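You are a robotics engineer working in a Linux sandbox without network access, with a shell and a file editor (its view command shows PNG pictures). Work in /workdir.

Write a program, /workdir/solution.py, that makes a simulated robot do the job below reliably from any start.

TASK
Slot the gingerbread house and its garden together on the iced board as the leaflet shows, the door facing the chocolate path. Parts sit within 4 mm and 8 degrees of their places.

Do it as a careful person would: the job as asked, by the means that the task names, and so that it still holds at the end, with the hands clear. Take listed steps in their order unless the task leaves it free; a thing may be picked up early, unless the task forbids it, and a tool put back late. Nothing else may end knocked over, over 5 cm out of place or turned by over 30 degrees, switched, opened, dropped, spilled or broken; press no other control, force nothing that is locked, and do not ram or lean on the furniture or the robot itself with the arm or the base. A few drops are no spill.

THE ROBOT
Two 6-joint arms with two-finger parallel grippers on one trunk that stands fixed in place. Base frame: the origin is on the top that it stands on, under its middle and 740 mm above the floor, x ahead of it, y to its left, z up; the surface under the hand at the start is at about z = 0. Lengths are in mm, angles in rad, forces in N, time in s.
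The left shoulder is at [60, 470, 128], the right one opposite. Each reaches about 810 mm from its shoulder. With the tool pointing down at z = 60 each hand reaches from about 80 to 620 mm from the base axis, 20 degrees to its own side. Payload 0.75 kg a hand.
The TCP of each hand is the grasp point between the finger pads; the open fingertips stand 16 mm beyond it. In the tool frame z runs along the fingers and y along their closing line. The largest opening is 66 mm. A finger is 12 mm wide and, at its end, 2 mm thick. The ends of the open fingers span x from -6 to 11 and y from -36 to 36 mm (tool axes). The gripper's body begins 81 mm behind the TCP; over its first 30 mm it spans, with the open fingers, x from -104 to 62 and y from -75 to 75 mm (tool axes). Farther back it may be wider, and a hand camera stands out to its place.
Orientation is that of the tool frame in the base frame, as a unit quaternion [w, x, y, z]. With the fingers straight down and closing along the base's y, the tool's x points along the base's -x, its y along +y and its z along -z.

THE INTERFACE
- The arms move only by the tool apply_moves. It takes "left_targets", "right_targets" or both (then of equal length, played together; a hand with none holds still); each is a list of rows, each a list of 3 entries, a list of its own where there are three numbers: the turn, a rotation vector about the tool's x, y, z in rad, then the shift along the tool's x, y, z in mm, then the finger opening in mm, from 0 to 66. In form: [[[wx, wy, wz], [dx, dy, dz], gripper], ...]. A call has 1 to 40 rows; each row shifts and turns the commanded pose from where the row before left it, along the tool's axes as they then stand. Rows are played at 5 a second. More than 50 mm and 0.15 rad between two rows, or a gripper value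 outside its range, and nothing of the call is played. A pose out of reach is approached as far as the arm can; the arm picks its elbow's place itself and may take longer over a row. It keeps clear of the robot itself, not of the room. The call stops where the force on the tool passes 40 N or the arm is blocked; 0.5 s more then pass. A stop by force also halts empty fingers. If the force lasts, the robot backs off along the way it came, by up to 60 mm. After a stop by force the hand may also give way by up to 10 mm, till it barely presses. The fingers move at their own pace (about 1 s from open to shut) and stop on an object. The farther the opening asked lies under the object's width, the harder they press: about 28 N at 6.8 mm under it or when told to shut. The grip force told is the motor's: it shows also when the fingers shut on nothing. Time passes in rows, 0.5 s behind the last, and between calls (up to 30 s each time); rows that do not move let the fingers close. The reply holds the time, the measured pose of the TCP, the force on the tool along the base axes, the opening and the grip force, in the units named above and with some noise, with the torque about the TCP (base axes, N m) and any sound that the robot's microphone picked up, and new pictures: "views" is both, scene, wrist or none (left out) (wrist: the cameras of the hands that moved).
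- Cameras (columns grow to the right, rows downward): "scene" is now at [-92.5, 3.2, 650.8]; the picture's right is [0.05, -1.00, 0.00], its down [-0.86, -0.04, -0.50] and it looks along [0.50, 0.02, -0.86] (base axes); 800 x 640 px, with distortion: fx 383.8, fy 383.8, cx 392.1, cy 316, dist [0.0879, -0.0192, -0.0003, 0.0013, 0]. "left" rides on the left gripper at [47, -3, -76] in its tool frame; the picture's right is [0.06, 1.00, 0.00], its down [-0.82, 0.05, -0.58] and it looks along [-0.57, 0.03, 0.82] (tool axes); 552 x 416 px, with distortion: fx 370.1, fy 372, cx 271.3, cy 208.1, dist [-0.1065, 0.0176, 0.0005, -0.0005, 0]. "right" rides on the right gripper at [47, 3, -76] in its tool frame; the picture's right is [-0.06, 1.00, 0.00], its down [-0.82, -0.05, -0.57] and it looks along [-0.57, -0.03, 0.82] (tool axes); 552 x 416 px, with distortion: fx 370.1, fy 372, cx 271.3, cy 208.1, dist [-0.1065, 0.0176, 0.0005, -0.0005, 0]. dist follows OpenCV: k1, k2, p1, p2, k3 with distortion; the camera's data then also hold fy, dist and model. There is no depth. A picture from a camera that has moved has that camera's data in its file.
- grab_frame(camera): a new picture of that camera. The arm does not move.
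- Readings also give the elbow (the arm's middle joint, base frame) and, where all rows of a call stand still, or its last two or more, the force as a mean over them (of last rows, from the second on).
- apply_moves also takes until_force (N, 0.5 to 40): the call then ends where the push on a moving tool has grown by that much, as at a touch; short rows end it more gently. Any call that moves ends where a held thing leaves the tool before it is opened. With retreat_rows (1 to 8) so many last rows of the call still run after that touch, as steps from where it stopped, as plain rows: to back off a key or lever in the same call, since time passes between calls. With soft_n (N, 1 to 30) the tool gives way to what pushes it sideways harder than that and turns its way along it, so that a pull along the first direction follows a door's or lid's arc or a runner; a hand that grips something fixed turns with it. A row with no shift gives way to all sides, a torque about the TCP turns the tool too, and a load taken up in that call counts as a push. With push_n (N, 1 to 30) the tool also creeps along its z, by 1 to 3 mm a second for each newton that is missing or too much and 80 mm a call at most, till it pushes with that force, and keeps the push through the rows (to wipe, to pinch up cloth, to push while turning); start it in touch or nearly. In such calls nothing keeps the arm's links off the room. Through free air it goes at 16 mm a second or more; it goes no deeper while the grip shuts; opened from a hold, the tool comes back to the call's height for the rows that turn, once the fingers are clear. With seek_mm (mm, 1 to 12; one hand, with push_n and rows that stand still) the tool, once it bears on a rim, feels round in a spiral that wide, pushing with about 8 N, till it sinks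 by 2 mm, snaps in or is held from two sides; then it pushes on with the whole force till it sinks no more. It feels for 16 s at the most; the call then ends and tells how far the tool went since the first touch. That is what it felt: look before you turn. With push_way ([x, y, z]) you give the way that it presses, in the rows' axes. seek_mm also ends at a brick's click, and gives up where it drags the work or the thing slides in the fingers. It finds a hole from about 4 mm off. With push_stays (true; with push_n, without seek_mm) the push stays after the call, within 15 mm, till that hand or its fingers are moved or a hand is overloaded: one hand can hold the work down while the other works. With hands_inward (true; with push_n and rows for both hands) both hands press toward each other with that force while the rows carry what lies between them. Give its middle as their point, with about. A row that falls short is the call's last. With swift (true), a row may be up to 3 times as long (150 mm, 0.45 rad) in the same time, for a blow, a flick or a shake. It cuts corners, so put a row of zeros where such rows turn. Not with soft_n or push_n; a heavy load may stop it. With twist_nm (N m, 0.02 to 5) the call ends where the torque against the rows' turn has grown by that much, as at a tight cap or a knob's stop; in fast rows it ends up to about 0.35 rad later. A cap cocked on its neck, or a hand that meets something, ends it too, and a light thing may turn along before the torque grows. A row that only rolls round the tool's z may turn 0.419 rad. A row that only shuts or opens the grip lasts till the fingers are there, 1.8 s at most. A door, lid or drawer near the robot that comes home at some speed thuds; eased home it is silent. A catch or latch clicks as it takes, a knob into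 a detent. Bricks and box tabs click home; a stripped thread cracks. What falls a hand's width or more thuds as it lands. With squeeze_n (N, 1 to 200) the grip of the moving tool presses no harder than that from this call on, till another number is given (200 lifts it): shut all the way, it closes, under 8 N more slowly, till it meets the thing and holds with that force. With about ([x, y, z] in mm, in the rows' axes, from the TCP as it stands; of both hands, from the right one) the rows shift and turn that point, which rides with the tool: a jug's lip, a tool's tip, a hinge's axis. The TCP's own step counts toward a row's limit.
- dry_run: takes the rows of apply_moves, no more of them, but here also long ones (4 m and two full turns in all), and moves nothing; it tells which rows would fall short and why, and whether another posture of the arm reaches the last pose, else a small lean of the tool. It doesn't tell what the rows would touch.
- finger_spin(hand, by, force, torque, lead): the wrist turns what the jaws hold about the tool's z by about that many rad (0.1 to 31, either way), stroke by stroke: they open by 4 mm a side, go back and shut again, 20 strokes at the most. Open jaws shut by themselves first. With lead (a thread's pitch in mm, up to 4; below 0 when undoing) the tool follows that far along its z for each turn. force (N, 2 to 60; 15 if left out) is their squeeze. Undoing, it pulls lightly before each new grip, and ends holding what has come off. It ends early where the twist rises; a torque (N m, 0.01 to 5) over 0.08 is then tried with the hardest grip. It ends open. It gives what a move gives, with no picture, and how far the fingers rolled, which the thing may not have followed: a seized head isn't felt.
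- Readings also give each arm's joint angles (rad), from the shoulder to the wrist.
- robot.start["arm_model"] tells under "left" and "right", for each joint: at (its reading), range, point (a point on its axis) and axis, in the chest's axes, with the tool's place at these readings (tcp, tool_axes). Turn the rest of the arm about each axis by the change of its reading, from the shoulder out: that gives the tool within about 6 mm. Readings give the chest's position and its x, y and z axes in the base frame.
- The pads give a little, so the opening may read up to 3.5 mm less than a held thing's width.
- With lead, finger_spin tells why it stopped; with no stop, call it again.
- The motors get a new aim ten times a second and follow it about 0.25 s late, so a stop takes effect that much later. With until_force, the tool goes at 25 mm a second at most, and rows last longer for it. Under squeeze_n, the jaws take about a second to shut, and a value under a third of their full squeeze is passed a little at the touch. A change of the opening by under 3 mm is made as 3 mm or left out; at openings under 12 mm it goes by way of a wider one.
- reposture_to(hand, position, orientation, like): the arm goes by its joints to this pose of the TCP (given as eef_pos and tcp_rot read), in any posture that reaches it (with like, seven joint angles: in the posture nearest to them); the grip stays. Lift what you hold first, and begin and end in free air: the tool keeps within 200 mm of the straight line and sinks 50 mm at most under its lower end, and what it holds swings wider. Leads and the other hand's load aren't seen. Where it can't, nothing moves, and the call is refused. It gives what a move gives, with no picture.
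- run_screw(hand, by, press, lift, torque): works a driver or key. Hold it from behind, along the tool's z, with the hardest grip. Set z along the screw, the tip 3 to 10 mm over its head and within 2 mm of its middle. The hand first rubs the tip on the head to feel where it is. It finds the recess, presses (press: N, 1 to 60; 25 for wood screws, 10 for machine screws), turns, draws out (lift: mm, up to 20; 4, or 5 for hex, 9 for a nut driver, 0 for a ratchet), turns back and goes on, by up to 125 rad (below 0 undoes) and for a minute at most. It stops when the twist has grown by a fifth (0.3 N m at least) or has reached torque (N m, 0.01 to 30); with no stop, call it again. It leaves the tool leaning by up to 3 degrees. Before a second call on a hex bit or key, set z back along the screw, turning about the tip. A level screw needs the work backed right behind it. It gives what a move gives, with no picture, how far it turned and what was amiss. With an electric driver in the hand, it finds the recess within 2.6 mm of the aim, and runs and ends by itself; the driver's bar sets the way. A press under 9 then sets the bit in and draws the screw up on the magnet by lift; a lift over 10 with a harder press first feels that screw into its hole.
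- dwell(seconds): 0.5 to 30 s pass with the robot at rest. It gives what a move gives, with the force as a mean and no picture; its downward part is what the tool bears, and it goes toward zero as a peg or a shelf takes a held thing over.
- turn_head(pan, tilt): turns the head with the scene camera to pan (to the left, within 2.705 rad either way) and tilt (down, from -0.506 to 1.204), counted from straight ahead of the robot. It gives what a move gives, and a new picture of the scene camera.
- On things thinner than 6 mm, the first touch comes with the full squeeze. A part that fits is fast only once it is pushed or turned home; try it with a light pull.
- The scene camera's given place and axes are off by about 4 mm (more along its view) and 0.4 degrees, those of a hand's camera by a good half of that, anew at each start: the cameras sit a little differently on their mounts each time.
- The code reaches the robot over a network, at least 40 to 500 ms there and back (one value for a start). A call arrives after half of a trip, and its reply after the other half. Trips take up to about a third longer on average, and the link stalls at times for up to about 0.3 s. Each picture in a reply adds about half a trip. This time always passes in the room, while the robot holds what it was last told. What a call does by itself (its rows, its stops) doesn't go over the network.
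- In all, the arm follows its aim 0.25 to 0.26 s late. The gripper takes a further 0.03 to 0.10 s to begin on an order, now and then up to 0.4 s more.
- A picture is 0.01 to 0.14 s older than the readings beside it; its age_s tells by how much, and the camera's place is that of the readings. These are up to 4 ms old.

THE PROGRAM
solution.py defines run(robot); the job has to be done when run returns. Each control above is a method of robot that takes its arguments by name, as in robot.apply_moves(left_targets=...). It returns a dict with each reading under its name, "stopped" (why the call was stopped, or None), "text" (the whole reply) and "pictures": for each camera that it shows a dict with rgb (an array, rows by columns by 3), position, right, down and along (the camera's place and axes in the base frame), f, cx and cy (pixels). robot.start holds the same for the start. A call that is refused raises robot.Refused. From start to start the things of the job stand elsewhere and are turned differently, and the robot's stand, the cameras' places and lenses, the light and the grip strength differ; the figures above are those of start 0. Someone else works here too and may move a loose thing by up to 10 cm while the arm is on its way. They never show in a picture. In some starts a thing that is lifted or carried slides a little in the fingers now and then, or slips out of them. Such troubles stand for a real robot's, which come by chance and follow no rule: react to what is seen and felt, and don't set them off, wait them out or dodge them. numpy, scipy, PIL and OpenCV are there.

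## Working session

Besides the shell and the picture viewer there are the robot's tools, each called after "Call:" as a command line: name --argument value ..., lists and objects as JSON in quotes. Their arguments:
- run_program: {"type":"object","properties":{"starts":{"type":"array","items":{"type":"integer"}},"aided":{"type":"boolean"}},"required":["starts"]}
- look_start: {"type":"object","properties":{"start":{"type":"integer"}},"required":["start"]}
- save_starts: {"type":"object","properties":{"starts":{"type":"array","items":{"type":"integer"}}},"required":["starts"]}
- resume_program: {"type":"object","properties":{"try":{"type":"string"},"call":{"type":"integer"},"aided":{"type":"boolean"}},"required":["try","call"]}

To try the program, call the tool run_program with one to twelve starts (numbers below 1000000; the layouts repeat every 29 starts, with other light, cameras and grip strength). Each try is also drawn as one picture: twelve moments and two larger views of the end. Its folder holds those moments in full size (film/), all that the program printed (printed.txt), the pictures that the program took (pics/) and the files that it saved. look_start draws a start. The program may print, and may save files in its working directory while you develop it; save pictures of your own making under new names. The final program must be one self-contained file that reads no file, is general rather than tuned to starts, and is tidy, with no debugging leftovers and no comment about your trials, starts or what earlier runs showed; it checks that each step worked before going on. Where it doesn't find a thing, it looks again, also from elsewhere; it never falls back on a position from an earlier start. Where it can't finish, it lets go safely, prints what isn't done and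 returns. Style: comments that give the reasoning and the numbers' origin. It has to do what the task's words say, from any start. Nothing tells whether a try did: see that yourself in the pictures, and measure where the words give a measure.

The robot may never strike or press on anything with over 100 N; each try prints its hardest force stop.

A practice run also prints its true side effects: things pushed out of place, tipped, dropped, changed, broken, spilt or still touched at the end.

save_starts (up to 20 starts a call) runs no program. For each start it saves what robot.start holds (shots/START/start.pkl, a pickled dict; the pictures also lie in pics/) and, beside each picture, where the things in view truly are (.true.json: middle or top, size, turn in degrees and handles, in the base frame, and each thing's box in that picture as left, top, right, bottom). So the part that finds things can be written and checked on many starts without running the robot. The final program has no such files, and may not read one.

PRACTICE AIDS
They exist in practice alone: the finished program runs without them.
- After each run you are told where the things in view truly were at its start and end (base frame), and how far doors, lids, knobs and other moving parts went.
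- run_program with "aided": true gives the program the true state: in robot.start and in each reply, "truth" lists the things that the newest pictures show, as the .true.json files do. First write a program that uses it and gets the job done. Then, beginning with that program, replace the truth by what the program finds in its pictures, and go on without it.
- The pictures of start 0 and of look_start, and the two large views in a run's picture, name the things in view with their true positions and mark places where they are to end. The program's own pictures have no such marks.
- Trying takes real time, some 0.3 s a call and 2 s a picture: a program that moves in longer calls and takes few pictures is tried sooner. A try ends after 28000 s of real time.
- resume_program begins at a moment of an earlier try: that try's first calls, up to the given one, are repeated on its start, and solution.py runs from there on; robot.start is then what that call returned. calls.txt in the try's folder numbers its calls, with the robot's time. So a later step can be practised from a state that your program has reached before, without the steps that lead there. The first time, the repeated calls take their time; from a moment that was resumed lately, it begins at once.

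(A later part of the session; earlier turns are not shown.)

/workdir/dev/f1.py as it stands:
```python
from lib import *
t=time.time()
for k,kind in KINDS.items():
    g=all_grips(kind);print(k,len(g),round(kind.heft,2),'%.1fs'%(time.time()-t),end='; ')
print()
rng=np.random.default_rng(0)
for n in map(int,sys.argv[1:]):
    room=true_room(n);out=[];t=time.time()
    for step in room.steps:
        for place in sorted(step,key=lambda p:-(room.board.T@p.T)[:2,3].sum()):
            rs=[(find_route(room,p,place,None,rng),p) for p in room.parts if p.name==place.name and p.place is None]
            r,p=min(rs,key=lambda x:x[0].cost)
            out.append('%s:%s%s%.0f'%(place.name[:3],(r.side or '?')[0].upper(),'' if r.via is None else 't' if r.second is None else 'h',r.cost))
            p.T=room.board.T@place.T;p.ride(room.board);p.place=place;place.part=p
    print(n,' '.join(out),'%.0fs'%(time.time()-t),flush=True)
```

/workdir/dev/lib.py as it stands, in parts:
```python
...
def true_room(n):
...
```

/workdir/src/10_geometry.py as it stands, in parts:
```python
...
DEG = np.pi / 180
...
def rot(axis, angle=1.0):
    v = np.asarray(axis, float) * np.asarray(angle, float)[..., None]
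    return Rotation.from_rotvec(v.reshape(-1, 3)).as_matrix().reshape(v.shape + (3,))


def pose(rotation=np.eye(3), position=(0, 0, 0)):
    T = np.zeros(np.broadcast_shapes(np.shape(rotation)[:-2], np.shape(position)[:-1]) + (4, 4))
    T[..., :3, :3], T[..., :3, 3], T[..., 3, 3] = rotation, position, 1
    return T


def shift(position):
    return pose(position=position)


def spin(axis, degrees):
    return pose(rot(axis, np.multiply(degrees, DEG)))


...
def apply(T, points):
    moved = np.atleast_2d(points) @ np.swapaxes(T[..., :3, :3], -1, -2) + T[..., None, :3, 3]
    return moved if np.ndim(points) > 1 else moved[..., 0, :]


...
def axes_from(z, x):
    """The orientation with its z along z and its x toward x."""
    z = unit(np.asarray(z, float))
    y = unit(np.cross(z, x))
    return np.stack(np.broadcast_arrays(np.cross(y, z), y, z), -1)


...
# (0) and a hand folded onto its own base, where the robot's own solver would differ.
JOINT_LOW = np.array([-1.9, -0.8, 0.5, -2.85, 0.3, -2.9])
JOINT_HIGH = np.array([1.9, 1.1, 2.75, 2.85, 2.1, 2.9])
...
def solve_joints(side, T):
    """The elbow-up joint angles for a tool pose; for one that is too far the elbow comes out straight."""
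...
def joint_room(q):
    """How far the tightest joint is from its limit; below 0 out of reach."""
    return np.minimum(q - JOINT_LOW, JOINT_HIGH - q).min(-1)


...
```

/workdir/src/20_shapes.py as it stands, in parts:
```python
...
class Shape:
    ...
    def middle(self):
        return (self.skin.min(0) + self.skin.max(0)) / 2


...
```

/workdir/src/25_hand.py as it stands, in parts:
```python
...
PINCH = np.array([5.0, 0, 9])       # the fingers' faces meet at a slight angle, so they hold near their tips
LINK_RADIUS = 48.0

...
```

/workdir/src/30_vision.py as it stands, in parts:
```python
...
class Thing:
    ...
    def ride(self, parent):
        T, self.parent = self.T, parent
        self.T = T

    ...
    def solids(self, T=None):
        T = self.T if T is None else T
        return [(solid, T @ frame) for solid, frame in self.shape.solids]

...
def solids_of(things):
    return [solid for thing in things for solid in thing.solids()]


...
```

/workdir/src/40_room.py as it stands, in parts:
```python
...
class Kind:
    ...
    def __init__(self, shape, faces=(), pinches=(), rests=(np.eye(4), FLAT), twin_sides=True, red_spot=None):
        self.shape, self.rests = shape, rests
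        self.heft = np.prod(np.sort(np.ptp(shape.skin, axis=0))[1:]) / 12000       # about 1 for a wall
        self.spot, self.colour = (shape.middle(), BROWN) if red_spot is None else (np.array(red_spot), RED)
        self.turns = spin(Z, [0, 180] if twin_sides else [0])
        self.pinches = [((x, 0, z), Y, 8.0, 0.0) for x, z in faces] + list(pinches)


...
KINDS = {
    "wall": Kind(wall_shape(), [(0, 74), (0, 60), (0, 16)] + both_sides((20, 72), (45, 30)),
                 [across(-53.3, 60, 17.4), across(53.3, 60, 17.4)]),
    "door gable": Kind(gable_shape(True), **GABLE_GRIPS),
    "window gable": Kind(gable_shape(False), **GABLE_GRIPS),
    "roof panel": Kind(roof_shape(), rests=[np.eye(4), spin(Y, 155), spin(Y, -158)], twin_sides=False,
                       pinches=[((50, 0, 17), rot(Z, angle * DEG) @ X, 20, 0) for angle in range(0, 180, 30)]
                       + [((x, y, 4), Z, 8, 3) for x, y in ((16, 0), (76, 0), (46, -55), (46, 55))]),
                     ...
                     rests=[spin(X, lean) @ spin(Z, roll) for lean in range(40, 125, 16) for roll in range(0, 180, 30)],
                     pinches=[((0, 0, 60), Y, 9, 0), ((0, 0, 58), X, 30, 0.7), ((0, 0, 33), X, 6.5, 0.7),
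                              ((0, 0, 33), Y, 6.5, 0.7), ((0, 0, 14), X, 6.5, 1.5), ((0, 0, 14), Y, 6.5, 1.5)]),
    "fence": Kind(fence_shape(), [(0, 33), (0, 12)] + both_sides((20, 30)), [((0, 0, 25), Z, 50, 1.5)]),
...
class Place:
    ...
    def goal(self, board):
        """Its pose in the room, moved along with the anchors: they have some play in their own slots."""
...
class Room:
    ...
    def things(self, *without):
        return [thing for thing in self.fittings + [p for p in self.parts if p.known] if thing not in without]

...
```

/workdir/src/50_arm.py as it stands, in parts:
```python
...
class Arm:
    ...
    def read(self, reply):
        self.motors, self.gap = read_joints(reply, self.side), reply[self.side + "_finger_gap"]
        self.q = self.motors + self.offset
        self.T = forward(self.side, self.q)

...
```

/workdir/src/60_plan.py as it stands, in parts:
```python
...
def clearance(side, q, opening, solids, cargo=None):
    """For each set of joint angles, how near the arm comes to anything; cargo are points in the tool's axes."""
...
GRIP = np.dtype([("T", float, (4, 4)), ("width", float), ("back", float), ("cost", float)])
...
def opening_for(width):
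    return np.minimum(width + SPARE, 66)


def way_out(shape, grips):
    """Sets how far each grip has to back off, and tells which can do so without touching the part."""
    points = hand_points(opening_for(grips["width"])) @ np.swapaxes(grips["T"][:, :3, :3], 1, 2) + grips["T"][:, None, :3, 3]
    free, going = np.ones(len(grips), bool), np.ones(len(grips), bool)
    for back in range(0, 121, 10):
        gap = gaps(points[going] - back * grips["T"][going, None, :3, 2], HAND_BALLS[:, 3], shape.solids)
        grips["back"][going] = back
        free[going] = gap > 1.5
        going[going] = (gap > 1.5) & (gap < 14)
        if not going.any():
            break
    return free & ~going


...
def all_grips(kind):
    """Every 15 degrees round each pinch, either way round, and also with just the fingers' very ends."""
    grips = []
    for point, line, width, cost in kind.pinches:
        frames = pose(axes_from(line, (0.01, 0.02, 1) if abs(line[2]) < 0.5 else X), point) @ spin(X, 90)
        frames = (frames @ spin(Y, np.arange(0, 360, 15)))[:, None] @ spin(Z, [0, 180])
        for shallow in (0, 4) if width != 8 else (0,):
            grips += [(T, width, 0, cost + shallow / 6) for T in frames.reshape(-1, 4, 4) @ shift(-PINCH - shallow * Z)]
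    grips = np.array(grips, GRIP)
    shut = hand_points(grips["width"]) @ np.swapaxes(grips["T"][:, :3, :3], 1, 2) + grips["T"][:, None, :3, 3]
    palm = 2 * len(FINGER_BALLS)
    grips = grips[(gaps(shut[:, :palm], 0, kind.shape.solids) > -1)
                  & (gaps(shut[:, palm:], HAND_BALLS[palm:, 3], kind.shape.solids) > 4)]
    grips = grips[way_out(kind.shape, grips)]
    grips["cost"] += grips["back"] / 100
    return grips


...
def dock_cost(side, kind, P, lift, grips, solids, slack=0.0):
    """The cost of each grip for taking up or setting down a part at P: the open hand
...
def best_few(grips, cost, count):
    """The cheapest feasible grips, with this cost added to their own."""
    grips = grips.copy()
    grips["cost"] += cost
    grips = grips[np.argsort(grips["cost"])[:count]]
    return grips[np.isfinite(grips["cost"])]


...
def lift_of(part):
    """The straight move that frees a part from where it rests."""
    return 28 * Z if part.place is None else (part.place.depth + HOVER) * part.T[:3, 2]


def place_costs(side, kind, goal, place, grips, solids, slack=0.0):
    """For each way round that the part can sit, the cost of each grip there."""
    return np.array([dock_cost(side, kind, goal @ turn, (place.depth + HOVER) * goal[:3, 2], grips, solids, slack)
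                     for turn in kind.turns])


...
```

```bash
cd /workdir; export OMP_NUM_THREADS=1 OPENBLAS_NUM_THREADS=1; (python3 dev/f1.py $(seq 1 14) | tail -n +2 > tmp/a.txt &  python3 dev/f1.py $(seq 15 28) | tail -n +2 > tmp/b.txt; wait); cat tmp/a.txt tmp/b.txt
```

```text
1 wal:L1 wal:L2 win:L2 doo:L1 roo:Rt6 roo:R2 chi:R2 tre:L1 tre:Lh8 man:L1 sno:L2 lol:R2 lol:Rh8 fen:Rh8 fen:R2 15s
2 wal:L1 wal:L2 win:L1 doo:L1 roo:Rt7 roo:R2 chi:R1 tre:L1 tre:Lh8 man:L1 sno:L2 lol:Rh17 lol:?inf fen:Rh8 fen:R2 15s
3 wal:L1 wal:L2 doo:L1 win:L1 roo:Rt6 roo:R2 chi:R2 tre:L1 tre:Lh8 sno:L1 man:Lh10 lol:Rh4 lol:R3 fen:Rh8 fen:R2 19s
4 wal:L1 wal:L2 win:L1 doo:L1 roo:Rt7 roo:R2 chi:R2 tre:L1 tre:Lh8 man:L1 sno:L2 lol:R2 lol:?inf fen:Rh8 fen:R2 14s
5 wal:L1 wal:L2 win:L1 doo:L1 roo:Rt6 roo:R2 chi:R2 tre:L1 tre:Lh8 man:L1 sno:L2 lol:Rh11 lol:?inf fen:Rh8 fen:R2 14s
6 wal:L1 wal:L2 win:L1 doo:L1 roo:Rt7 roo:R2 chi:R2 tre:L1 tre:Lh8 man:L1 sno:L2 lol:R2 lol:?inf fen:Rh8 fen:R2 14s
7 wal:L1 wal:L2 win:L1 doo:L1 roo:R3 roo:R2 chi:Rh10 tre:?inf tre:L1 sno:Lh10 man:L1 lol:R2 lol:?inf fen:R2 fen:R2 10s
8 wal:L1 wal:L2 win:L1 doo:L1 roo:R2 roo:R2 chi:R1 tre:L1 tre:L1 sno:L2 man:L1 lol:R2 lol:Rh8 fen:R2 fen:R2 7s
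9 wal:L1 wal:L2 win:L1 doo:L1 roo:Rt6 roo:R2 chi:Rt6 tre:L1 tre:Lh8 man:L1 sno:L2 lol:Rh11 lol:?inf fen:Rh8 fen:R2 15s
10 wal:L2 wal:L4 win:L1 doo:L1 roo:Rt7 roo:R3 chi:R2 tre:L1 tre:Lh8 man:L1 sno:L2 lol:R2 lol:?inf fen:L5 fen:R2 12s
11 wal:L1 wal:L2 win:L1 doo:L1 roo:R4 roo:R2 chi:R2 tre:L1 tre:Lh8 man:L1 sno:L2 lol:Rh11 lol:?inf fen:Rh8 fen:R2 13s
12 wal:L1 wal:L2 win:L2 doo:L1 roo:Rt6 roo:R2 chi:R2 tre:L1 tre:Lh8 man:L1 sno:L2 lol:R2 lol:?inf fen:Rh8 fen:R2 15s
13 wal:L1 wal:L2 win:L1 doo:L1 roo:R4 roo:R2 chi:R2 tre:L1 tre:Lh8 man:L1 sno:L2 lol:R2 lol:R2 fen:Rh8 fen:R2 12s
14 wal:L1 wal:L2 doo:L1 win:L1 roo:R2 roo:R3 chi:R2 tre:Lh3 tre:L2 man:L1 sno:L1 lol:Rh4 lol:R3 fen:Rh8 fen:Rh8 13s
15 wal:L2 wal:L2 doo:L1 win:L1 roo:R3 roo:R2 chi:Rh9 tre:?inf tre:L1 man:L1 sno:L1 lol:Rh10 lol:?inf fen:Rh4 fen:Rh8 13s
16 wal:L2 wal:L4 win:L1 doo:L1 roo:Rt7 roo:R2 chi:R1 tre:L1 tre:Lh8 man:L1 sno:L2 lol:Rh9 lol:Rh8 fen:Rh9 fen:R2 14s
17 wal:L1 wal:L2 win:L1 doo:L1 roo:Rt6 roo:R2 chi:R2 tre:L1 tre:Lh8 man:L1 sno:L2 lol:R2 lol:Rh9 fen:Rh8 fen:R2 16s
18 wal:L1 wal:L2 win:L1 doo:L1 roo:R2 roo:R2 chi:R1 tre:L1 tre:L1 sno:L2 man:L1 lol:R2 lol:Rh11 fen:R2 fen:R2 7s
19 wal:L1 wal:L2 doo:L1 win:L1 roo:R2 roo:R2 chi:R1 tre:?inf tre:L1 man:L1 sno:L1 lol:Rh4 lol:Rh11 fen:Rh4 fen:Rh8 13s
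20 wal:L2 wal:L4 win:L1 doo:L1 roo:R5 roo:R2 chi:R1 tre:L1 tre:Lh8 man:L1 sno:L2 lol:Rh10 lol:?inf fen:Rh9 fen:R2 11s
21 wal:L1 wal:L2 win:L1 doo:L1 roo:Rt7 roo:R2 chi:R1 tre:L1 tre:Lh8 man:L1 sno:L2 lol:R3 lol:R2 fen:Rh8 fen:R2 13s
22 wal:L2 wal:L2 win:L1 doo:L1 roo:R5 roo:R2 chi:R2 tre:L1 tre:Lh8 man:L1 sno:L2 lol:Rh10 lol:Rh10 fen:L4 fen:R2 9s
23 wal:L1 wal:L2 win:L2 doo:L1 roo:R4 roo:R2 chi:R2 tre:L1 tre:Lh8 man:L1 sno:L2 lol:R2 lol:R2 fen:Rh8 fen:R2 13s
24 wal:L1 wal:L2 win:L1 doo:L1 roo:Rt6 roo:R2 chi:R2 tre:L1 tre:Lh8 man:L1 sno:L2 lol:R2 lol:Rh11 fen:Rh8 fen:R2 15s
25 wal:L2 wal:L5 doo:L1 win:L1 roo:R3 roo:R2 chi:R2 tre:L1 tre:Lh8 sno:L1 man:L2 lol:Rh4 lol:Rh11 fen:L4 fen:R2 10s
26 wal:L1 wal:L2 win:L1 doo:L1 roo:Rt7 roo:R2 chi:R2 tre:L1 tre:Lh8 man:L1 sno:L2 lol:R2 lol:?inf fen:Rh8 fen:R2 14s
27 wal:L1 wal:L2 win:L1 doo:L1 roo:R3 roo:R2 chi:L2 tre:L2 tre:L1 sno:L2 man:L1 lol:R2 lol:?inf fen:R2 fen:R2 7s
28 wal:L2 wal:L2 doo:L1 win:Lh10 roo:R3 roo:R2 chi:R1 tre:?inf tre:L1 man:L1 sno:L1 lol:Rh10 lol:Rh11 fen:Rh4 fen:R3 12s
```

```bash
cd /workdir; export OMP_NUM_THREADS=1 OPENBLAS_NUM_THREADS=1; cat > dev/f2.py <<'E'
from lib import *
rng=np.random.default_rng(0)
name=sys.argv[1]
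def desc(g):
    return '%s w%.0f z%s c%.1f'%(apply(g['T'],PINCH).round(),g['width'],g['T'][:3,2].round(1),g['cost'])
for n in map(int,sys.argv[2:]):
    room=true_room(n)
    for step in room.steps:
        for place in sorted(step,key=lambda p:-(room.board.T@p.T)[:2,3].sum()):
            ps=[p for p in room.parts if p.name==place.name and p.place is None]
            if place.name==name:
                g=all_grips(ps[0].kind);solids=solids_of(room.things(ps[0]))
                print(n,'place',(room.board.T@place.T)[:3,3].round())
                for side in OTHER:
                    b=best_few(g,place_costs(side,ps[0].kind,place.goal(room.board),place,g,solids).min(0),999)
                    print('   ',side,len(b),[desc(x) for x in b[:2]])
                for p in ps:
                    for side in OTHER:
                        b=best_few(g,dock_cost(side,p.kind,p.T,lift_of(p),g,solids_of(room.things(p))),999)
                        if len(b): print('    pick',p.middle().round(),side,len(b),[desc(x) for x in b[:2]])
            p=ps[0];p.T=room.board.T@place.T;p.ride(room.board);p.place=place;place.part=p
E
python3 dev/f2.py tree 7 15 19; python3 dev/f2.py lollipop 0 2 4 6 26
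```

```text
7 place [432.  54.  14.]
    left 0 []
    right 0 []
    pick [346. 238.  56.] left 36 ['[ 0.  0. 72.] w8 z[ 0.5 -0.  -0.9] c0.9', '[ 0.  0. 72.] w8 z[ 0.5 -0.  -0.9] c0.9']
    pick [396. 231.  56.] left 35 ['[ 0.  0. 72.] w8 z[ 0.7 -0.  -0.7] c0.9', '[ 0.  0. 72.] w8 z[ 0.7 -0.  -0.7] c0.9']
7 place [200.  58.  14.]
    left 13 ['[ 0.  0. 72.] w8 z[-0. -0. -1.] c1.0', '[ 0.  0. 72.] w8 z[-0. -0. -1.] c1.0']
    right 11 ['[ 0.  0. 72.] w8 z[-0.3  0.  -1. ] c1.0', '[ 0.  0. 72.] w8 z[ 0.2 -0.  -1. ] c1.1']
    pick [396. 231.  56.] left 35 ['[ 0.  0. 72.] w8 z[ 0.7 -0.  -0.7] c0.8', '[ 0.  0. 72.] w8 z[ 0.7 -0.  -0.7] c0.8']
15 place [429.  -7.  14.]
    left 0 []
    right 0 []
    pick [349. 270.  56.] left 39 ['[ 0.  0. 72.] w8 z[ 0.5 -0.  -0.9] c0.9', '[ 0.  0. 72.] w8 z[ 0.5 -0.  -0.9] c0.9']
    pick [399. 268.  56.] left 40 ['[ 0.  0. 72.] w8 z[ 0.7 -0.  -0.7] c0.9', '[ 0.  0. 72.] w8 z[ 0.7 -0.  -0.7] c0.9']
15 place [197.   1.  14.]
    left 10 ['[ 0.  0. 72.] w8 z[-0. -0. -1.] c1.0', '[ 0.  0. 72.] w8 z[-0. -0. -1.] c1.0']
    right 10 ['[ 0.  0. 72.] w8 z[-0. -0. -1.] c1.0', '[ 0.  0. 72.] w8 z[-0. -0. -1.] c1.0']
    pick [399. 268.  56.] left 40 ['[ 0.  0. 72.] w8 z[ 0.7 -0.  -0.7] c0.8', '[ 0.  0. 72.] w8 z[ 0.7 -0.  -0.7] c0.8']
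19 place [401. -40.  14.]
    left 0 []
    right 0 []
    pick [361. 253.  56.] left 40 ['[ 0.  0. 72.] w8 z[ 0.5 -0.  -0.9] c0.9', '[ 0.  0. 72.] w8 z[ 0.5 -0.  -0.9] c0.9']
    pick [411. 251.  56.] left 36 ['[ 0.  0. 72.] w8 z[ 0.7 -0.  -0.7] c0.9', '[ 0.  0. 72.] w8 z[ 0.7 -0.  -0.7] c0.9']
19 place [169. -24.  14.]
    left 10 ['[ 0.  0. 72.] w8 z[ 0.2 -0.  -1. ] c1.0', '[ 0.  0. 72.] w8 z[-0.3  0.  -1. ] c1.0']
    right 10 ['[ 0.  0. 72.] w8 z[ 0.2 -0.  -1. ] c1.0', '[ 0.  0. 72.] w8 z[-0.3  0.  -1. ] c1.0']
    pick [411. 251.  56.] left 36 ['[ 0.  0. 72.] w8 z[ 0.7 -0.  -0.7] c0.8', '[ 0.  0. 72.] w8 z[ 0.7 -0.  -0.7] c0.8']
0 place [250.  71.  14.]
    left 37 ['[ 0.  0. 58.] w30 z[ 0.   0.5 -0.9] c1.5', '[ 0.  0. 58.] w30 z[-0.  -0.3 -1. ] c1.5']
    right 17 ['[ 0.  0. 58.] w30 z[-0.  -0.5 -0.9] c1.6', '[ 0.  0. 58.] w30 z[ 0.   0.5 -0.9] c1.6']
    pick [ 390. -118.   31.] right 6 ['[ 0.  0. 14.] w6 z[-0.  -1.   0.3] c3.1', '[ 0.  4. 13.] w6 z[-0.  -1.   0.3] c3.6']
0 place [250.  -1.  14.]
    left 23 ['[ 0.  0. 58.] w30 z[ 0.   0.5 -0.9] c1.5', '[ 0.  0. 58.] w30 z[-0.  -0.3 -1. ] c1.5']
    right 32 ['[ 0.  0. 58.] w30 z[ 0.   0.5 -0.9] c1.5', '[ 0.  0. 58.] w30 z[-0.  -0.3 -1. ] c1.5']
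    pick [ 390. -118.   31.] right 6 ['[ 0.  0. 14.] w6 z[-0.  -1.   0.3] c3.1', '[ 0.  4. 13.] w6 z[-0.  -1.   0.3] c3.6']
2 place [249.  72.  14.]
    left 37 ['[ 0.  0. 58.] w30 z[ 0.   0.5 -0.9] c1.5', '[ 0.  0. 58.] w30 z[-0.  -0.3 -1. ] c1.5']
    right 16 ['[ 0.  0. 58.] w30 z[-0.  -0.5 -0.9] c1.6', '[ 0.  0. 58.] w30 z[ 0.   0.5 -0.9] c1.6']
    pick [ 484. -205.    5.] right 1 ['[ 0.  4. 58.] w30 z[-0. -1.  0.] c4.9']
2 place [251.  -0.  14.]
    left 23 ['[ 0.  0. 58.] w30 z[ 0.   0.5 -0.9] c1.5', '[ 0.  0. 58.] w30 z[-0.  -0.3 -1. ] c1.5']
    right 32 ['[ 0.  0. 58.] w30 z[ 0.   0.5 -0.9] c1.5', '[ 0.  0. 58.] w30 z[-0.  -0.3 -1. ] c1.5']
    pick [ 484. -205.    5.] right 1 ['[ 0.  4. 58.] w30 z[-0. -1.  0.] c4.0']
4 place [253.  77.  14.]
    left 38 ['[ 0.  0. 58.] w30 z[ 0.   0.5 -0.9] c1.5', '[ 0.  0. 58.] w30 z[-0.  -0.3 -1. ] c1.5']
    right 17 ['[ 0.  0. 58.] w30 z[-0.  -0.5 -0.9] c1.6', '[ 0.  0. 58.] w30 z[ 0.   0.5 -0.9] c1.6']
    pick [ 305. -216.   45.] right 56 ['[ 0.  0. 60.] w9 z[ 0.2 -0.  -1. ] c0.8', '[ 0.  0. 60.] w9 z[-0. -0. -1.] c0.8']
4 place [255.   5.  14.]
    left 24 ['[ 0.  0. 58.] w30 z[ 0.   0.5 -0.9] c1.5', '[ 0.  0. 58.] w30 z[ 0.   0.5 -0.9] c1.5']
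    right 33 ['[ 0.  0. 58.] w30 z[ 0.   0.5 -0.9] c1.5', '[ 0.  0. 58.] w30 z[ 0.   0.5 -0.9] c1.5']
    pick [ 305. -216.   45.] right 56 ['[ 0.  0. 60.] w9 z[ 0.2 -0.  -1. ] c0.8', '[ 0.  0. 60.] w9 z[-0. -0. -1.] c0.8']
6 place [250.  71.  14.]
    left 37 ['[ 0.  0. 58.] w30 z[ 0.   0.5 -0.9] c1.5', '[ 0.  0. 58.] w30 z[-0.  -0.3 -1. ] c1.5']
    right 17 ['[ 0.  0. 58.] w30 z[-0.  -0.5 -0.9] c1.6', '[ 0.  0. 58.] w30 z[ 0.   0.5 -0.9] c1.6']
    pick [ 295. -275.   45.] right 54 ['[ 0.  0. 60.] w9 z[ 0.5 -0.  -0.9] c0.8', '[ 0.  0. 60.] w9 z[ 0.2 -0.  -1. ] c0.8']
6 place [250.  -1.  14.]
    left 23 ['[ 0.  0. 58.] w30 z[ 0.   0.5 -0.9] c1.5', '[ 0.  0. 58.] w30 z[-0.  -0.3 -1. ] c1.5']
    right 32 ['[ 0.  0. 58.] w30 z[ 0.   0.5 -0.9] c1.5', '[ 0.  0. 58.] w30 z[-0.  -0.3 -1. ] c1.5']
    pick [ 295. -275.   45.] right 54 ['[ 0.  0. 60.] w9 z[ 0.5 -0.  -0.9] c0.8', '[ 0.  0. 60.] w9 z[ 0.2 -0.  -1. ] c0.8']
26 place [257.  76.  14.]
    left 39 ['[ 0.  0. 58.] w30 z[ 0.   0.5 -0.9] c1.5', '[ 0.  0. 58.] w30 z[-0.  -0.3 -1. ] c1.5']
    right 21 ['[ 0.  0. 58.] w30 z[-0.  -0.5 -0.9] c1.6', '[ 0.  0. 58.] w30 z[ 0.   0.5 -0.9] c1.6']
    pick [ 310. -222.   45.] right 57 ['[ 0.  0. 60.] w9 z[ 0.2 -0.  -1. ] c0.8', '[ 0.  0. 60.] w9 z[-0. -0. -1.] c0.8']
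26 place [259.   4.  14.]
    left 26 ['[ 0.  0. 58.] w30 z[ 0.   0.5 -0.9] c1.5', '[ 0.  0. 58.] w30 z[ 0.   0.5 -0.9] c1.5']
    right 35 ['[ 0.  0. 58.] w30 z[ 0.   0.5 -0.9] c1.5', '[ 0.  0. 58.] w30 z[ 0.   0.5 -0.9] c1.5']
    pick [ 310. -222.   45.] right 57 ['[ 0.  0. 60.] w9 z[ 0.2 -0.  -1. ] c0.8', '[ 0.  0. 60.] w9 z[-0. -0. -1.] c0.8']
```

```bash
cd /workdir; export OMP_NUM_THREADS=1 OPENBLAS_NUM_THREADS=1; python3 - <<'E'
p='src/60_plan.py';s=open(p).read()
a=s.index('    """Every 15 degrees round');b=s.index('    grips = np.array(grips, GRIP)')
s=s[:a]+'''    """Every 12 degrees round each pinch, and either way round."""
    grips = []
    for point, line, width, cost in kind.pinches:
        frames = pose(axes_from(line, Z if abs(line[2]) < 0.5 else X), point) @ spin(X, 90)
        frames = (frames @ spin(Y, np.arange(6, 360, 12)))[:, None] @ spin(Z, [0, 180])
        for T in frames.reshape(-1, 4, 4) @ shift(-PINCH):
            grips.append((T, width, 0, cost))
            # For a part that lies on the table, the fingertips may pass its middle by under 3 mm only.
            down = np.cross(line, Z) * np.sign(np.cross(line, Z) @ T[:3, 2])
            if kind.can_lie and width != 8 and down @ T[:3, 2] > 0.5:
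                beyond = ((apply(T, FINGER_TIP) - point) @ down).max()
                grips.append((shift((2.7 - beyond) * down) @ T, width, 0, cost + 0.5))
'''+s[b:]
s=s.replace("for back in range(0, 121, 10):","for back in range(0, 121, 6):").replace("(gap < 14)","(gap < 11)")
open(p,'w').write(s)
p='src/25_hand.py';s=open(p).read()
s=s.replace("LINK_RADIUS = 48.0","FINGER_TIP = np.array([(0, 0, 16), (10.5, 0, 16)])\nLINK_RADIUS = 48.0")
open(p,'w').write(s)
p='src/10_geometry.py';s=open(p).read()
s=s.replace("[-1.9, -0.8, 0.5, -2.85","[-1.9, -0.8, 0.36, -2.85")
open(p,'w').write(s)
p='src/40_room.py';s=open(p).read()
s=s.replace("self.shape, self.rests = shape, rests","self.shape, self.rests, self.can_lie = shape, rests, np.ptp(shape.skin[:, 1]) < 10")
s=s.replace("[((50, 0, 17), rot(Z, angle * DEG) @ X, 20, 0) for angle in range(0, 180, 30)]","[((50, 0, z), rot(Z, angle * DEG) @ X, 20, cost)\n                                for angle in range(0, 180, 30) for z, cost in ((17, 0), (20, 0.5))]")
s=s.replace('''pinches=[((0, 0, 60), Y, 9, 0), ((0, 0, 58), X, 30, 0.7), ((0, 0, 33), X, 6.5, 0.7),
                              ((0, 0, 33), Y, 6.5, 0.7), ((0, 0, 14), X, 6.5, 1.5), ((0, 0, 14), Y, 6.5, 1.5)]),''','''pinches=[((0, 0, 60), Y, 9, 0), ((0, 0, 58), X, 30, 1)]
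                     + [((0, 0, z), rot(Z, angle * DEG) @ X, 6.5, cost)
                        for angle in range(0, 180, 45) for z, cost in ((32, 0.7), (15, 1.5))]),''')
open(p,'w').write(s)
E
python3 - <<'E'
import sys;sys.path.insert(0,'/workdir/dev')
from lib import *
g=all_grips(KINDS['wall'])
print(np.unique(np.round(np.degrees(np.arctan2(g['T'][:,0,2],-g['T'][:,2,2])))))
E
```

```text
[-180. -168. -156. -144. -132. -120. -108.  -96.  -84.  -72.  -60.  -48.  -36.  -24.  -12.    0.   12.   24.   36.   48.   60.   72.   84.   96.  108.  120.  132.  144.  156.  168.]
```

```bash
cd /workdir; export OMP_NUM_THREADS=1 OPENBLAS_NUM_THREADS=1; sed -i 's/np.arange(6, 360, 12)/np.arange(0, 360, 15)/; s/Every 12 degrees round/Every 15 degrees round/' src/60_plan.py; (python3 dev/f1.py $(seq 0 14) > tmp/a.txt &  python3 dev/f1.py $(seq 15 28) | tail -n +2 > tmp/b.txt; wait); cat tmp/a.txt tmp/b.txt
```

```text
wall 196 0.95 0.4s; door gable 262 1.27 0.8s; window gable 262 1.27 1.2s; roof panel 233 1.07 1.8s; chimney 192 0.15 2.1s; tree 226 0.4 2.4s; man 234 0.41 2.7s; snowman 314 0.31 3.1s; lollipop 614 0.18 4.2s; fence 240 0.3 4.5s; 
0 wal:L1 wal:L2 win:L1 doo:L1 roo:Rt6 roo:R2 chi:R2 tre:L1 tre:Lh9 man:L1 sno:L2 lol:Rh9 lol:?inf fen:Rh8 fen:R2 15s
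1 wal:L1 wal:L2 win:L1 doo:L1 roo:Rt6 roo:R2 chi:R2 tre:L1 tre:Lh9 man:L1 sno:L2 lol:R2 lol:Rh10 fen:Rh8 fen:R2 14s
2 wal:L1 wal:L2 win:L1 doo:L1 roo:Rt6 roo:R2 chi:R1 tre:L1 tre:Lh8 man:L1 sno:L2 lol:Rh11 lol:?inf fen:Rh8 fen:R2 14s
3 wal:L1 wal:L2 doo:L1 win:L1 roo:Rt6 roo:R2 chi:R2 tre:L1 tre:Lh8 sno:L1 man:Lh10 lol:Rh4 lol:R3 fen:Rh8 fen:R2 16s
4 wal:L1 wal:L2 win:L1 doo:L1 roo:R6 roo:R2 chi:R1 tre:L1 tre:Lh9 man:L1 sno:L2 lol:R2 lol:?inf fen:Rh8 fen:R2 12s
5 wal:L1 wal:L2 win:L1 doo:L1 roo:Rt6 roo:R2 chi:R1 tre:L1 tre:Lh8 man:L1 sno:L2 lol:Rh10 lol:Rh11 fen:Rh8 fen:R2 13s
6 wal:L1 wal:L2 win:L1 doo:L1 roo:Rt6 roo:R2 chi:R1 tre:L1 tre:Lh9 man:L1 sno:L2 lol:R2 lol:Rh11 fen:Rh8 fen:R2 14s
7 wal:L1 wal:L2 win:L1 doo:L1 roo:R2 roo:R2 chi:Rh10 tre:?inf tre:L1 sno:Lh3 man:L1 lol:R2 lol:?inf fen:R2 fen:R2 9s
8 wal:L1 wal:L2 win:L1 doo:L1 roo:R2 roo:R2 chi:R1 tre:L1 tre:L1 sno:L2 man:L1 lol:R2 lol:Rh11 fen:R2 fen:R2 7s
9 wal:L1 wal:L2 win:L1 doo:L1 roo:Rt6 roo:R2 chi:Rt6 tre:L1 tre:Lh8 man:L1 sno:L2 lol:Rh10 lol:?inf fen:Rh8 fen:R2 15s
10 wal:L2 wal:L4 win:L1 doo:L1 roo:Rt7 roo:R3 chi:R2 tre:L1 tre:Lh8 man:L1 sno:L2 lol:R2 lol:?inf fen:L6 fen:R2 12s
11 wal:L1 wal:L2 win:L1 doo:L1 roo:R4 roo:R2 chi:R2 tre:L1 tre:Lh9 man:L1 sno:L2 lol:Rh10 lol:?inf fen:Rh8 fen:R2 13s
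12 wal:L1 wal:L2 win:L1 doo:L1 roo:Rt6 roo:R2 chi:R1 tre:L1 tre:Lh8 man:L1 sno:L2 lol:R2 lol:Rh11 fen:Rh8 fen:R2 14s
13 wal:L1 wal:L2 win:L1 doo:L1 roo:R4 roo:R2 chi:R1 tre:L1 tre:Lh9 man:L1 sno:L2 lol:R3 lol:R2 fen:Rh8 fen:R2 12s
14 wal:L1 wal:L2 doo:L1 win:L1 roo:R2 roo:R2 chi:R1 tre:Lh3 tre:L2 man:L1 sno:L1 lol:Rh10 lol:R3 fen:Rh8 fen:Rh8 11s
15 wal:L1 wal:L2 doo:L1 win:L1 roo:R2 roo:R2 chi:Rh9 tre:?inf tre:L1 man:L1 sno:L1 lol:Rh10 lol:?inf fen:Rh9 fen:Rh8 9s
16 wal:L2 wal:L4 win:L1 doo:L1 roo:Rt7 roo:R2 chi:R1 tre:L1 tre:Lh9 man:L1 sno:L2 lol:Rh11 lol:Rh11 fen:Rh8 fen:R2 13s
17 wal:L1 wal:L2 win:L1 doo:L1 roo:Rt6 roo:R2 chi:R2 tre:L1 tre:Lh8 man:L1 sno:L2 lol:R2 lol:Rh9 fen:Rh8 fen:R2 15s
18 wal:L1 wal:L2 win:L1 doo:L1 roo:R2 roo:R2 chi:R1 tre:L1 tre:L1 sno:L2 man:L1 lol:R2 lol:Rh11 fen:R2 fen:R2 7s
19 wal:L1 wal:L2 doo:L1 win:L1 roo:R2 roo:R2 chi:R1 tre:?inf tre:L1 man:L1 sno:L1 lol:Rh10 lol:Rh10 fen:Rh10 fen:Rh8 10s
20 wal:L2 wal:L4 win:L1 doo:L1 roo:R4 roo:R2 chi:R1 tre:L1 tre:Lh8 man:L1 sno:L2 lol:Rh10 lol:?inf fen:Rh8 fen:R2 11s
21 wal:L1 wal:L2 win:L1 doo:L1 roo:Rt6 roo:R2 chi:R1 tre:L1 tre:Lh9 man:L1 sno:L2 lol:R3 lol:R2 fen:Rh8 fen:R2 13s
22 wal:L2 wal:L2 win:L1 doo:L1 roo:R4 roo:R2 chi:R1 tre:L1 tre:Lh9 man:L1 sno:L2 lol:Rh9 lol:Rh10 fen:L4 fen:R2 9s
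23 wal:L1 wal:L2 win:L1 doo:L1 roo:R4 roo:R2 chi:R1 tre:L1 tre:Lh8 man:L1 sno:L2 lol:R3 lol:R2 fen:Rh8 fen:R2 12s
24 wal:L1 wal:L2 win:L1 doo:L1 roo:Rt6 roo:R2 chi:R2 tre:L1 tre:Lh9 man:L1 sno:L2 lol:R2 lol:Rh10 fen:Rh8 fen:R2 14s
25 wal:L2 wal:L5 doo:L1 win:L1 roo:R3 roo:R2 chi:R2 tre:L1 tre:Lh8 sno:L1 man:L2 lol:Rh10 lol:Rh10 fen:L4 fen:R2 9s
26 wal:L1 wal:L2 win:L1 doo:L1 roo:R4 roo:R2 chi:R1 tre:L1 tre:Lh8 man:L1 sno:L2 lol:R2 lol:?inf fen:Rh8 fen:R2 11s
27 wal:L1 wal:L2 win:L1 doo:L1 roo:R2 roo:R2 chi:L2 tre:L1 tre:L1 sno:L2 man:L1 lol:R2 lol:?inf fen:R2 fen:R2 7s
28 wal:L1 wal:L2 doo:L1 win:L5 roo:R2 roo:R2 chi:R1 tre:?inf tre:L1 man:L1 sno:L1 lol:Rh10 lol:Rh10 fen:Rh4 fen:R2 9s
```

```bash
cd /workdir; export OMP_NUM_THREADS=1 OPENBLAS_NUM_THREADS=1; cat >> dev/lib.py <<'E'
def desc(g):
    return '%s w%.0f z%s x%s b%d c%.1f'%(apply(g['T'],PINCH).round(),g['width'],g['T'][:3,2].round(1),g['T'][:3,0].round(1),g['back'],g['cost'])
def why(room,side,part,P,lift,top=3):
    res=[]
    for g in all_grips(part.kind):
        tool=P@g['T'];qs=solve_joints(side,np.array([tool,tool@shift(-g['back']*Z),shift(lift)@tool]))
        if joint_room(qs[0])<-0.1: continue
        op=np.array([opening_for(g['width'])]*2+[g['width']])
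        c=clearance(side,qs,op,solids_of(room.things(part)))
        res.append((min(c.min(),100*joint_room(qs).min()),g,qs,op,c))
    for _,g,qs,op,c in sorted(res,key=lambda r:-r[0])[:top]:
        k=c.argmin();d={t.name:clearance(side,qs[k,None],op[k],t.solids())[0] for t in room.things(part)};d['room']=clearance(side,qs[k,None],op[k],[])[0]-.001
        print('     ',side,desc(g),'gaps',c.round(1),min(d,key=d.get),'room',joint_room(qs).round(2),qs[joint_room(qs).argmin()].round(1))
E
cat > dev/f2.py <<'E'
from lib import *
name=sys.argv[1]
for n in map(int,sys.argv[2:]):
    room=true_room(n)
    for step in room.steps:
        for place in sorted(step,key=lambda p:-(room.board.T@p.T)[:2,3].sum()):
            ps=[p for p in room.parts if p.name==place.name and p.place is None]
            if place.name==name:
                g=all_grips(ps[0].kind);solids=solids_of(room.things(ps[0]));G=place.goal(room.board)
                if not any(np.isfinite(place_costs(side,ps[0].kind,G,place,g,solids)).any() for side in OTHER):
                    print(n,'place',G[:3,3].round())
                    for side in OTHER: why(room,side,ps[0],G,30*Z)
                for p in ps if len(ps)==2 else []:
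                    c={side:best_few(g,dock_cost(side,p.kind,p.T,lift_of(p),g,solids_of(room.things(p))),999) for side in OTHER}
                    if sum(map(len,c.values()))<3:
                        print(n,'pick',p.middle().round(),p.T[:3,2].round(1),[len(x) for x in c.values()]);why(room,'right',p,p.T,28*Z)
            p=ps[0];p.T=room.board.T@place.T;p.ride(room.board);p.place=place;place.part=p
E
python3 dev/f2.py tree 7 15 19 28; python3 dev/f2.py lollipop 0 2 4 7 9 10 11 15 20 26 27
```

```text
7 place [432.  54.  14.]
      left [ 0.  0. 72.] w8 z[ 0.3 -0.  -1. ] x[-1.   0.  -0.3] b42 c0.4 gaps [1.  2.4 7.3] chimney room [0.45 0.5  0.46] [-0.9  0.6  1.1  0.2  1.3 -0.9]
      left [ 0.  0. 72.] w8 z[ 0.9 -0.   0.5] x[ 0.5 -0.  -0.9] b48 c0.5 gaps [-1. -1. -1.] room room [0.08 0.04 0.16] [-1.2  1.1  1.6  2.1  1.9 -2.6]
      left [ 0.  0. 72.] w8 z[ 0.9 -0.   0.5] x[-0.5  0.   0.9] b48 c0.5 gaps [-1. -1. -1.] room room [0.05 0.01 0.14] [-1.2  1.1  1.5  2.1  1.9  0.5]
      right [ 0.  0. 54.] w8 z[ 0.5 -0.  -0.9] x[-0.9  0.  -0.5] b48 c0.5 gaps [-10.7 -18.8 -18.6] chimney room [-0.04 -0.03 -0.16] [ 1.1  1.1  0.2 -0.5  1.6  1.1]
      right [ 0.  0. 54.] w8 z[ 0.5 -0.  -0.9] x[ 0.9 -0.   0.5] b48 c0.5 gaps [-19.2 -18.  -20.6] chimney room [ 0.06  0.12 -0.16] [ 1.1  1.1  0.2 -0.5  1.6 -2.1]
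      right [ 0.  0. 72.] w8 z[ 0.5 -0.  -0.9] x[ 0.9 -0.   0.5] b42 c0.4 gaps [-20.  -12.  -21.4] chimney room [ 0.   -0.03 -0.16] [ 1.1  1.1  0.2 -0.5  1.6 -2.1]
15 place [429.  -7.  14.]
      left [ 0.  0. 72.] w8 z[-0.3  0.  -1. ] x[ 1.  -0.  -0.3] b42 c0.4 gaps [1.  2.4 7.3] chimney room [ 0.19  0.08 -0.  ] [-1.   1.   0.4  0.2  1.7 -0.9]
      left [ 0.  0. 54.] w8 z[-0.3  0.  -1. ] x[ 1.  -0.  -0.3] b60 c0.6 gaps [-5.5 -1.4  1. ] window gable room [0.19 0.15 0.15] [-1.   0.9  0.5  0.2  1.6 -0.9]
      left [ 0.  0. 72.] w8 z[-0.9  0.   0.5] x[-0.5  0.  -0.9] b48 c0.5 gaps [-1. -1. -1.] room room [-0.03 -0.06  0.05] [-1.3  1.2  1.3  2.2  1.8 -2.5]
      right [ 0.  0. 72.] w8 z[-0.3  0.  -1. ] x[ 1.  -0.  -0.3] b42 c0.4 gaps [1.  2.4 7.3] chimney room [0.25 0.24 0.21] [ 1.   0.9  0.6 -0.2  1.6  1. ]
      right [ 0.  0. 54.] w8 z[-0.3  0.  -1. ] x[ 1.  -0.  -0.3] b60 c0.6 gaps [-5.5 -1.4  1. ] window gable room [0.25 0.28 0.25] [ 1.   0.8  0.7 -0.2  1.5  1. ]
      right [ 0.  0. 72.] w8 z[-0.9  0.   0.5] x[-0.5  0.  -0.9] b48 c0.5 gaps [-1. -1. -1.] room room [-0.03 -0.07  0.05] [ 1.3  1.2  1.3 -2.1  1.8  2.4]
19 place [401. -40.  14.]
      left [ 0.  0. 54.] w8 z[-0.3  0.  -1. ] x[ 1.  -0.  -0.3] b60 c0.6 gaps [-5.5 -1.  -1. ] window gable room [ 0.07 -0.16 -0.16] [-1.1  1.   0.2  0.2  1.8 -0.9]
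      left [ 0.  0. 32.] w8 z[-0.3  0.  -1. ] x[ 1.  -0.  -0.3] b78 c0.8 gaps [-11.7  -1.   -0.7] window gable room [ 0.1  -0.16  0.01] [-1.1  1.   0.2  0.2  1.8 -1. ]
      left [ 0.  0. 72.] w8 z[-0.3  0.  -1. ] x[-1.   0.   0.3] b42 c0.4 gaps [-19.  -1.  -1.] chimney room [ 0.11 -0.16 -0.16] [-1.1  1.   0.2  0.2  1.8  2.2]
      right [ 0.  0. 72.] w8 z[-0.3  0.  -1. ] x[ 1.  -0.  -0.3] b42 c0.4 gaps [1.  2.4 7.3] chimney room [0.47 0.51 0.48] [ 1.   0.6  1.1 -0.2  1.3  1.1]
      right [ 0.  0. 72.] w8 z[-0.9  0.   0.5] x[-0.5  0.  -0.9] b48 c0.5 gaps [-1. -1. -1.] room room [0.05 0.   0.13] [ 1.3  1.1  1.5 -2.   1.9  2.5]
      right [ 0.  0. 72.] w8 z[ 0. -0. -1.] x[ 1. -0.  0.] b42 c0.4 gaps [24.2 -1.  33.7] room room [0.33 0.3  0.33] [0.9 0.8 0.7 0.  1.7 1. ]
28 place [442. -33.  14.]
      left [ 0.  0. 54.] w8 z[-0.5  0.  -0.9] x[ 0.9 -0.  -0.5] b48 c0.5 gaps [-10.7 -18.8 -19.3] chimney room [0.13 0.2  0.09] [-1.1  1.   0.4  0.5  1.5 -1.1]
      left [ 0.  0. 72.] w8 z[-0.5  0.  -0.9] x[ 0.9 -0.  -0.5] b42 c0.4 gaps [-11.5 -19.5 -13.9] chimney room [ 0.12  0.13 -0.16] [-1.1  1.1  0.2  0.5  1.6 -1. ]
      left [ 0.  0. 54.] w8 z[-0.5  0.  -0.9] x[-0.9  0.   0.5] b48 c0.5 gaps [-19.2 -18.  -20. ] chimney room [0.16 0.23 0.15] [-1.1  0.9  0.6  0.5  1.4  2. ]
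      right [ 0.  0. 72.] w8 z[-0.3  0.  -1. ] x[ 1.  -0.  -0.3] b42 c0.4 gaps [1.  2.4 7.3] chimney room [0.35 0.39 0.35] [ 0.9  0.7  0.9 -0.2  1.3  0.9]
      right [ 0.  0. 72.] w8 z[-0.9  0.   0.5] x[-0.5  0.  -0.9] b48 c0.5 gaps [-1. -1. -1.] room room [0.05 0.01 0.13] [ 1.2  1.1  1.5 -2.2  1.8  2.6]
      right [ 0.  0. 54.] w8 z[-0.9  0.   0.5] x[-0.5  0.  -0.9] b54 c0.5 gaps [-1. -1. -1.] room room [-0.   -0.04  0.08] [ 1.2  1.1  1.5 -2.2  1.8  2.6]
0 pick [ 267. -155.    5.] [0.7 0.7 0. ] [0, 0]
      right [ 0.  4. 32.] w6 z[-0. -1.  0.] x[-0. -0. -1.] b18 c1.4 gaps [-0.3  6.1 16.5] tray room [0.62 0.67 0.7 ] [ 1.   0.3  1.9 -0.   0.9  0.2]
      right [ 0.  0. 60.] w9 z[-1.  0.  0.] x[0. 0. 1.] b30 c0.3 gaps [-1. -1. -1.] room room [0.09 0.05 0.14] [ 1.5  1.1  1.3 -1.1  2.  -2.2]
      right [ 4.  0. 60.] w9 z[-1.  0.  0.] x[0. 0. 1.] b30 c0.8 gaps [-1. -1. -1.] room room [0.08 0.04 0.13] [ 1.5  1.1  1.3 -1.1  2.  -2.2]
2 pick [ 454. -167.    5.] [ 0.3 -0.9  0. ] [0, 0]
      right [ 0.  6. 32.] w6 z[-0.  -0.9 -0.5] x[ 0.  -0.5  0.9] b24 c1.4 gaps [-0.8 10.2 16.8] tray room [0.51 0.55 0.56] [ 0.5  0.6  1.5  0.6  1.1 -1.7]
      right [ 0.  0. 60.] w9 z[ 0.5 -0.   0.9] x[ 0.9 -0.  -0.5] b42 c0.4 gaps [-1. -1. -1.] room room [0.08 0.06 0.16] [ 1.1  1.   1.4 -1.4  1.8 -2.3]
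      right [ 0.  0. 60.] w9 z[ 0.5 -0.   0.9] x[-0.9  0.   0.5] b42 c0.4 gaps [-1. -1. -1.] room room [0.06 0.04 0.13] [ 1.1  1.1  1.3 -1.4  1.8  0.8]
4 pick [ 463. -125.    5.] [0.6 0.8 0. ] [0, 0]
      right [ 0.  5. 32.] w6 z[-0.  -1.   0.3] x[-0.  -0.3 -1. ] b18 c1.4 gaps [-0.8  4.4 14. ] tree room [0.53 0.57 0.57] [ 0.7  0.6  1.5  0.1  0.9 -0.4]
      right [ 0.  0. 32.] w6 z[ 0.7 -0.7  0. ] x[0. 0. 1.] b24 c0.9 gaps [-1. -1. -1.] room room [0.06 0.03 0.1 ] [0.4 1.1 0.7 0.7 1.8 2.6]
      right [-3.  3. 32.] w6 z[ 0.7 -0.7  0. ] x[0. 0. 1.] b18 c1.4 gaps [-1. -1. -1.] room room [0.06 0.03 0.09] [0.4 1.1 0.7 0.7 1.8 2.6]
7 pick [ 268. -135.   11.] [-0.9  0.5  0.2] [0, 0]
      right [ 5.  0. 60.] w9 z[-1.   0.   0.3] x[-0.3  0.  -1. ] b30 c0.8 gaps [-1. -1. -1.] room room [0.18 0.11 0.13] [0.7 0.8 2.6 2.5 1.9 1.6]
      right [ 0.  0. 60.] w9 z[-0.5  0.   0.9] x[ 0.9 -0.   0.5] b42 c0.4 gaps [-1. -1. -1.] room room [0.21 0.18 0.3 ] [ 0.4  0.9  2.   1.5  1.8 -1.2]
      right [ 0.  0. 60.] w9 z[-0.5  0.   0.9] x[-0.9  0.  -0.5] b42 c0.4 gaps [-1. -1. -1.] room room [0.22 0.19 0.31] [0.4 0.9 2.  1.5 1.8 1.9]
9 pick [ 324. -131.    5.] [1.  0.3 0. ] [0, 0]
      right [ 0.  0. 60.] w9 z[-0.7  0.   0.7] x[ 0.7 -0.   0.7] b36 c0.4 gaps [-1. -1. -1.] room room [0.13 0.11 0.21] [ 1.4  1.   1.5 -1.3  1.8 -2.2]
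      right [ 6.  0. 60.] w9 z[-0.7  0.   0.7] x[ 0.7 -0.   0.7] b36 c0.9 gaps [-1. -1. -1.] room room [0.12 0.1  0.2 ] [ 1.4  1.   1.5 -1.3  1.8 -2.2]
      right [ 0.  0. 60.] w9 z[-0.7  0.   0.7] x[-0.7  0.  -0.7] b36 c0.4 gaps [-1. -1. -1.] room room [0.12 0.09 0.19] [ 1.4  1.   1.5 -1.3  1.8  0.9]
10 pick [ 269. -121.    5.] [1.  0.1 0. ] [0, 0]
      right [ 0.  0. 60.] w9 z[-0.7  0.   0.7] x[ 0.7 -0.   0.7] b36 c0.4 gaps [-1. -1. -1.] room room [ 0.05 -0.    0.12] [ 1.5  1.1  1.2 -1.1  2.  -2.3]
      right [ 0.  0. 60.] w9 z[-0.5  0.   0.9] x[ 0.9 -0.   0.5] b42 c0.4 gaps [-1. -1. -1.] room room [0.16 0.12 0.23] [ 1.6  1.   1.5 -1.2  1.8 -2.2]
      right [ 0.  0. 60.] w9 z[-0.5  0.   0.9] x[-0.9  0.  -0.5] b42 c0.4 gaps [-1. -1. -1.] room room [0.14 0.1  0.21] [ 1.5  1.   1.5 -1.2  1.8  1. ]
11 pick [ 284. -133.    5.] [1.  0.3 0. ] [0, 0]
      right [ 0.  0. 60.] w9 z[-0.9  0.   0.5] x[ 0.5 -0.   0.9] b36 c0.4 gaps [-1. -1. -1.] room room [ 0.05 -0.01  0.12] [ 1.4  1.1  1.2 -1.1  2.  -2.3]
      right [ 0.  0. 60.] w9 z[-0.7  0.   0.7] x[ 0.7 -0.   0.7] b36 c0.4 gaps [-1. -1. -1.] room room [0.15 0.13 0.23] [ 1.5  1.   1.5 -1.2  1.8 -2.2]
      right [ 6.  0. 60.] w9 z[-0.7  0.   0.7] x[ 0.7 -0.   0.7] b36 c0.9 gaps [-1. -1. -1.] room room [0.14 0.11 0.22] [ 1.5  1.   1.5 -1.2  1.8 -2.2]
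15 pick [ 411. -124.    5.] [ 1.  -0.1  0. ] [0, 0]
      right [ 0.  0. 60.] w9 z[-0.5  0.   0.9] x[ 0.9 -0.   0.5] b42 c0.4 gaps [-1. -1. -1.] room room [ 0.02 -0.01  0.09] [ 1.2  1.1  1.2 -1.4  1.8 -2.4]
      right [ 0.  0. 58.] w30 z[-0.  -0.9 -0.5] x[ 0.   0.5 -0.9] b24 c1.2 gaps [-1. -1. -1.] room room [0.07 0.01 0.09] [0.6 1.1 0.5 0.4 1.9 0.8]
      right [ 0.  6. 58.] w30 z[-0.  -0.9 -0.5] x[ 0.   0.5 -0.9] b18 c1.7 gaps [-1. -1. -1.] room room [0.07 0.03 0.1 ] [0.6 1.1 0.6 0.3 1.9 0.8]
15 pick [ 474. -191.    9.] [0.8 0.6 0.2] [0, 1]
      right [ 0.  4. 32.] w6 z[-0. -1.  0.] x[-0. -0. -1.] b18 c1.4 gaps [ 3.1  9.9 21.2] fence room [0.59 0.63 0.63] [ 0.6  0.5  1.6  0.   0.9 -0.1]
      right [ 0.  0. 32.] w6 z[-0. -1.  0.] x[-0. -0. -1.] b24 c0.9 gaps [-0.4 10.4 19.3] fence room [0.58 0.63 0.62] [ 0.6  0.5  1.6  0.   0.9 -0.1]
      right [-4.  4. 32.] w6 z[ 0.7 -0.7 -0.3] x[ 0.2 -0.2  1. ] b24 c1.4 gaps [-1. -1. -1.] room room [0.2  0.19 0.24] [0.3 0.9 0.9 0.6 1.7 2.5]
20 pick [ 407. -155.    5.] [ 0.6 -0.8  0. ] [0, 0]
      right [ 0.  4. 58.] w30 z[-0. -1.  0.] x[-0. -0. -1.] b18 c1.7 gaps [ 0.4  7.1 16.9] fence room [0.58 0.6  0.62] [ 0.7  0.5  1.5 -0.   1.1  1.6]
      right [ 0.  5. 32.] w6 z[-0.  -1.  -0.3] x[ 0.  -0.3  1. ] b18 c1.4 gaps [-0.7  7.9 16.5] tray room [0.57 0.59 0.61] [ 0.6  0.5  1.5  0.3  1.1 -1.7]
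      right [ 0.  4. 32.] w6 z[-0. -1.  0.] x[-0. -0. -1.] b18 c1.4 gaps [-0.9  5.7 15.3] tray room [0.57 0.6  0.61] [ 0.7  0.5  1.5 -0.   1.1  1.6]
26 pick [ 472. -170.    5.] [-0.6 -0.8  0. ] [0, 0]
      right [ 0.  5. 32.] w6 z[-0.  -1.  -0.3] x[ 0.  -0.3  1. ] b18 c1.4 gaps [ 0.5  8.  16.8] fence room [0.53 0.56 0.6 ] [ 0.6  0.5  1.5  0.1  0.8 -0.4]
      right [ 0.  0. 60.] w9 z[-0.9  0.  -0.5] x[-0.5  0.   0.9] b36 c0.4 gaps [-1. -1. -1.] room room [0.06 0.04 0.13] [ 0.1  1.1  1.3  1.4  1.8 -0.8]
      right [ 6.  0. 60.] w9 z[-0.9  0.  -0.5] x[-0.5  0.   0.9] b30 c0.8 gaps [-1. -1. -1.] room room [0.05 0.03 0.12] [ 0.1  1.1  1.3  1.4  1.8 -0.8]
27 pick [ 324. -132.    5.] [-1.   0.3  0. ] [0, 0]
      right [ 0.  0. 60.] w9 z[-0.5  0.   0.9] x[ 0.9 -0.   0.5] b42 c0.4 gaps [-1. -1. -1.] room room [0.17 0.15 0.25] [ 0.4  1.   1.6  1.3  1.8 -1. ]
      right [ 0.  0. 60.] w9 z[-0.5  0.   0.9] x[-0.9  0.  -0.5] b42 c0.4 gaps [-1. -1. -1.] room room [0.19 0.16 0.27] [0.4 0.9 1.6 1.2 1.8 2.1]
      right [ 0.  0. 60.] w9 z[-0.3  0.   1. ] x[-1.   0.  -0.3] b72 c0.7 gaps [-1. -1. -1.] room room [ 0.09 -0.01  0.16] [0.4 1.1 1.2 1.1 2.  2.3]
```

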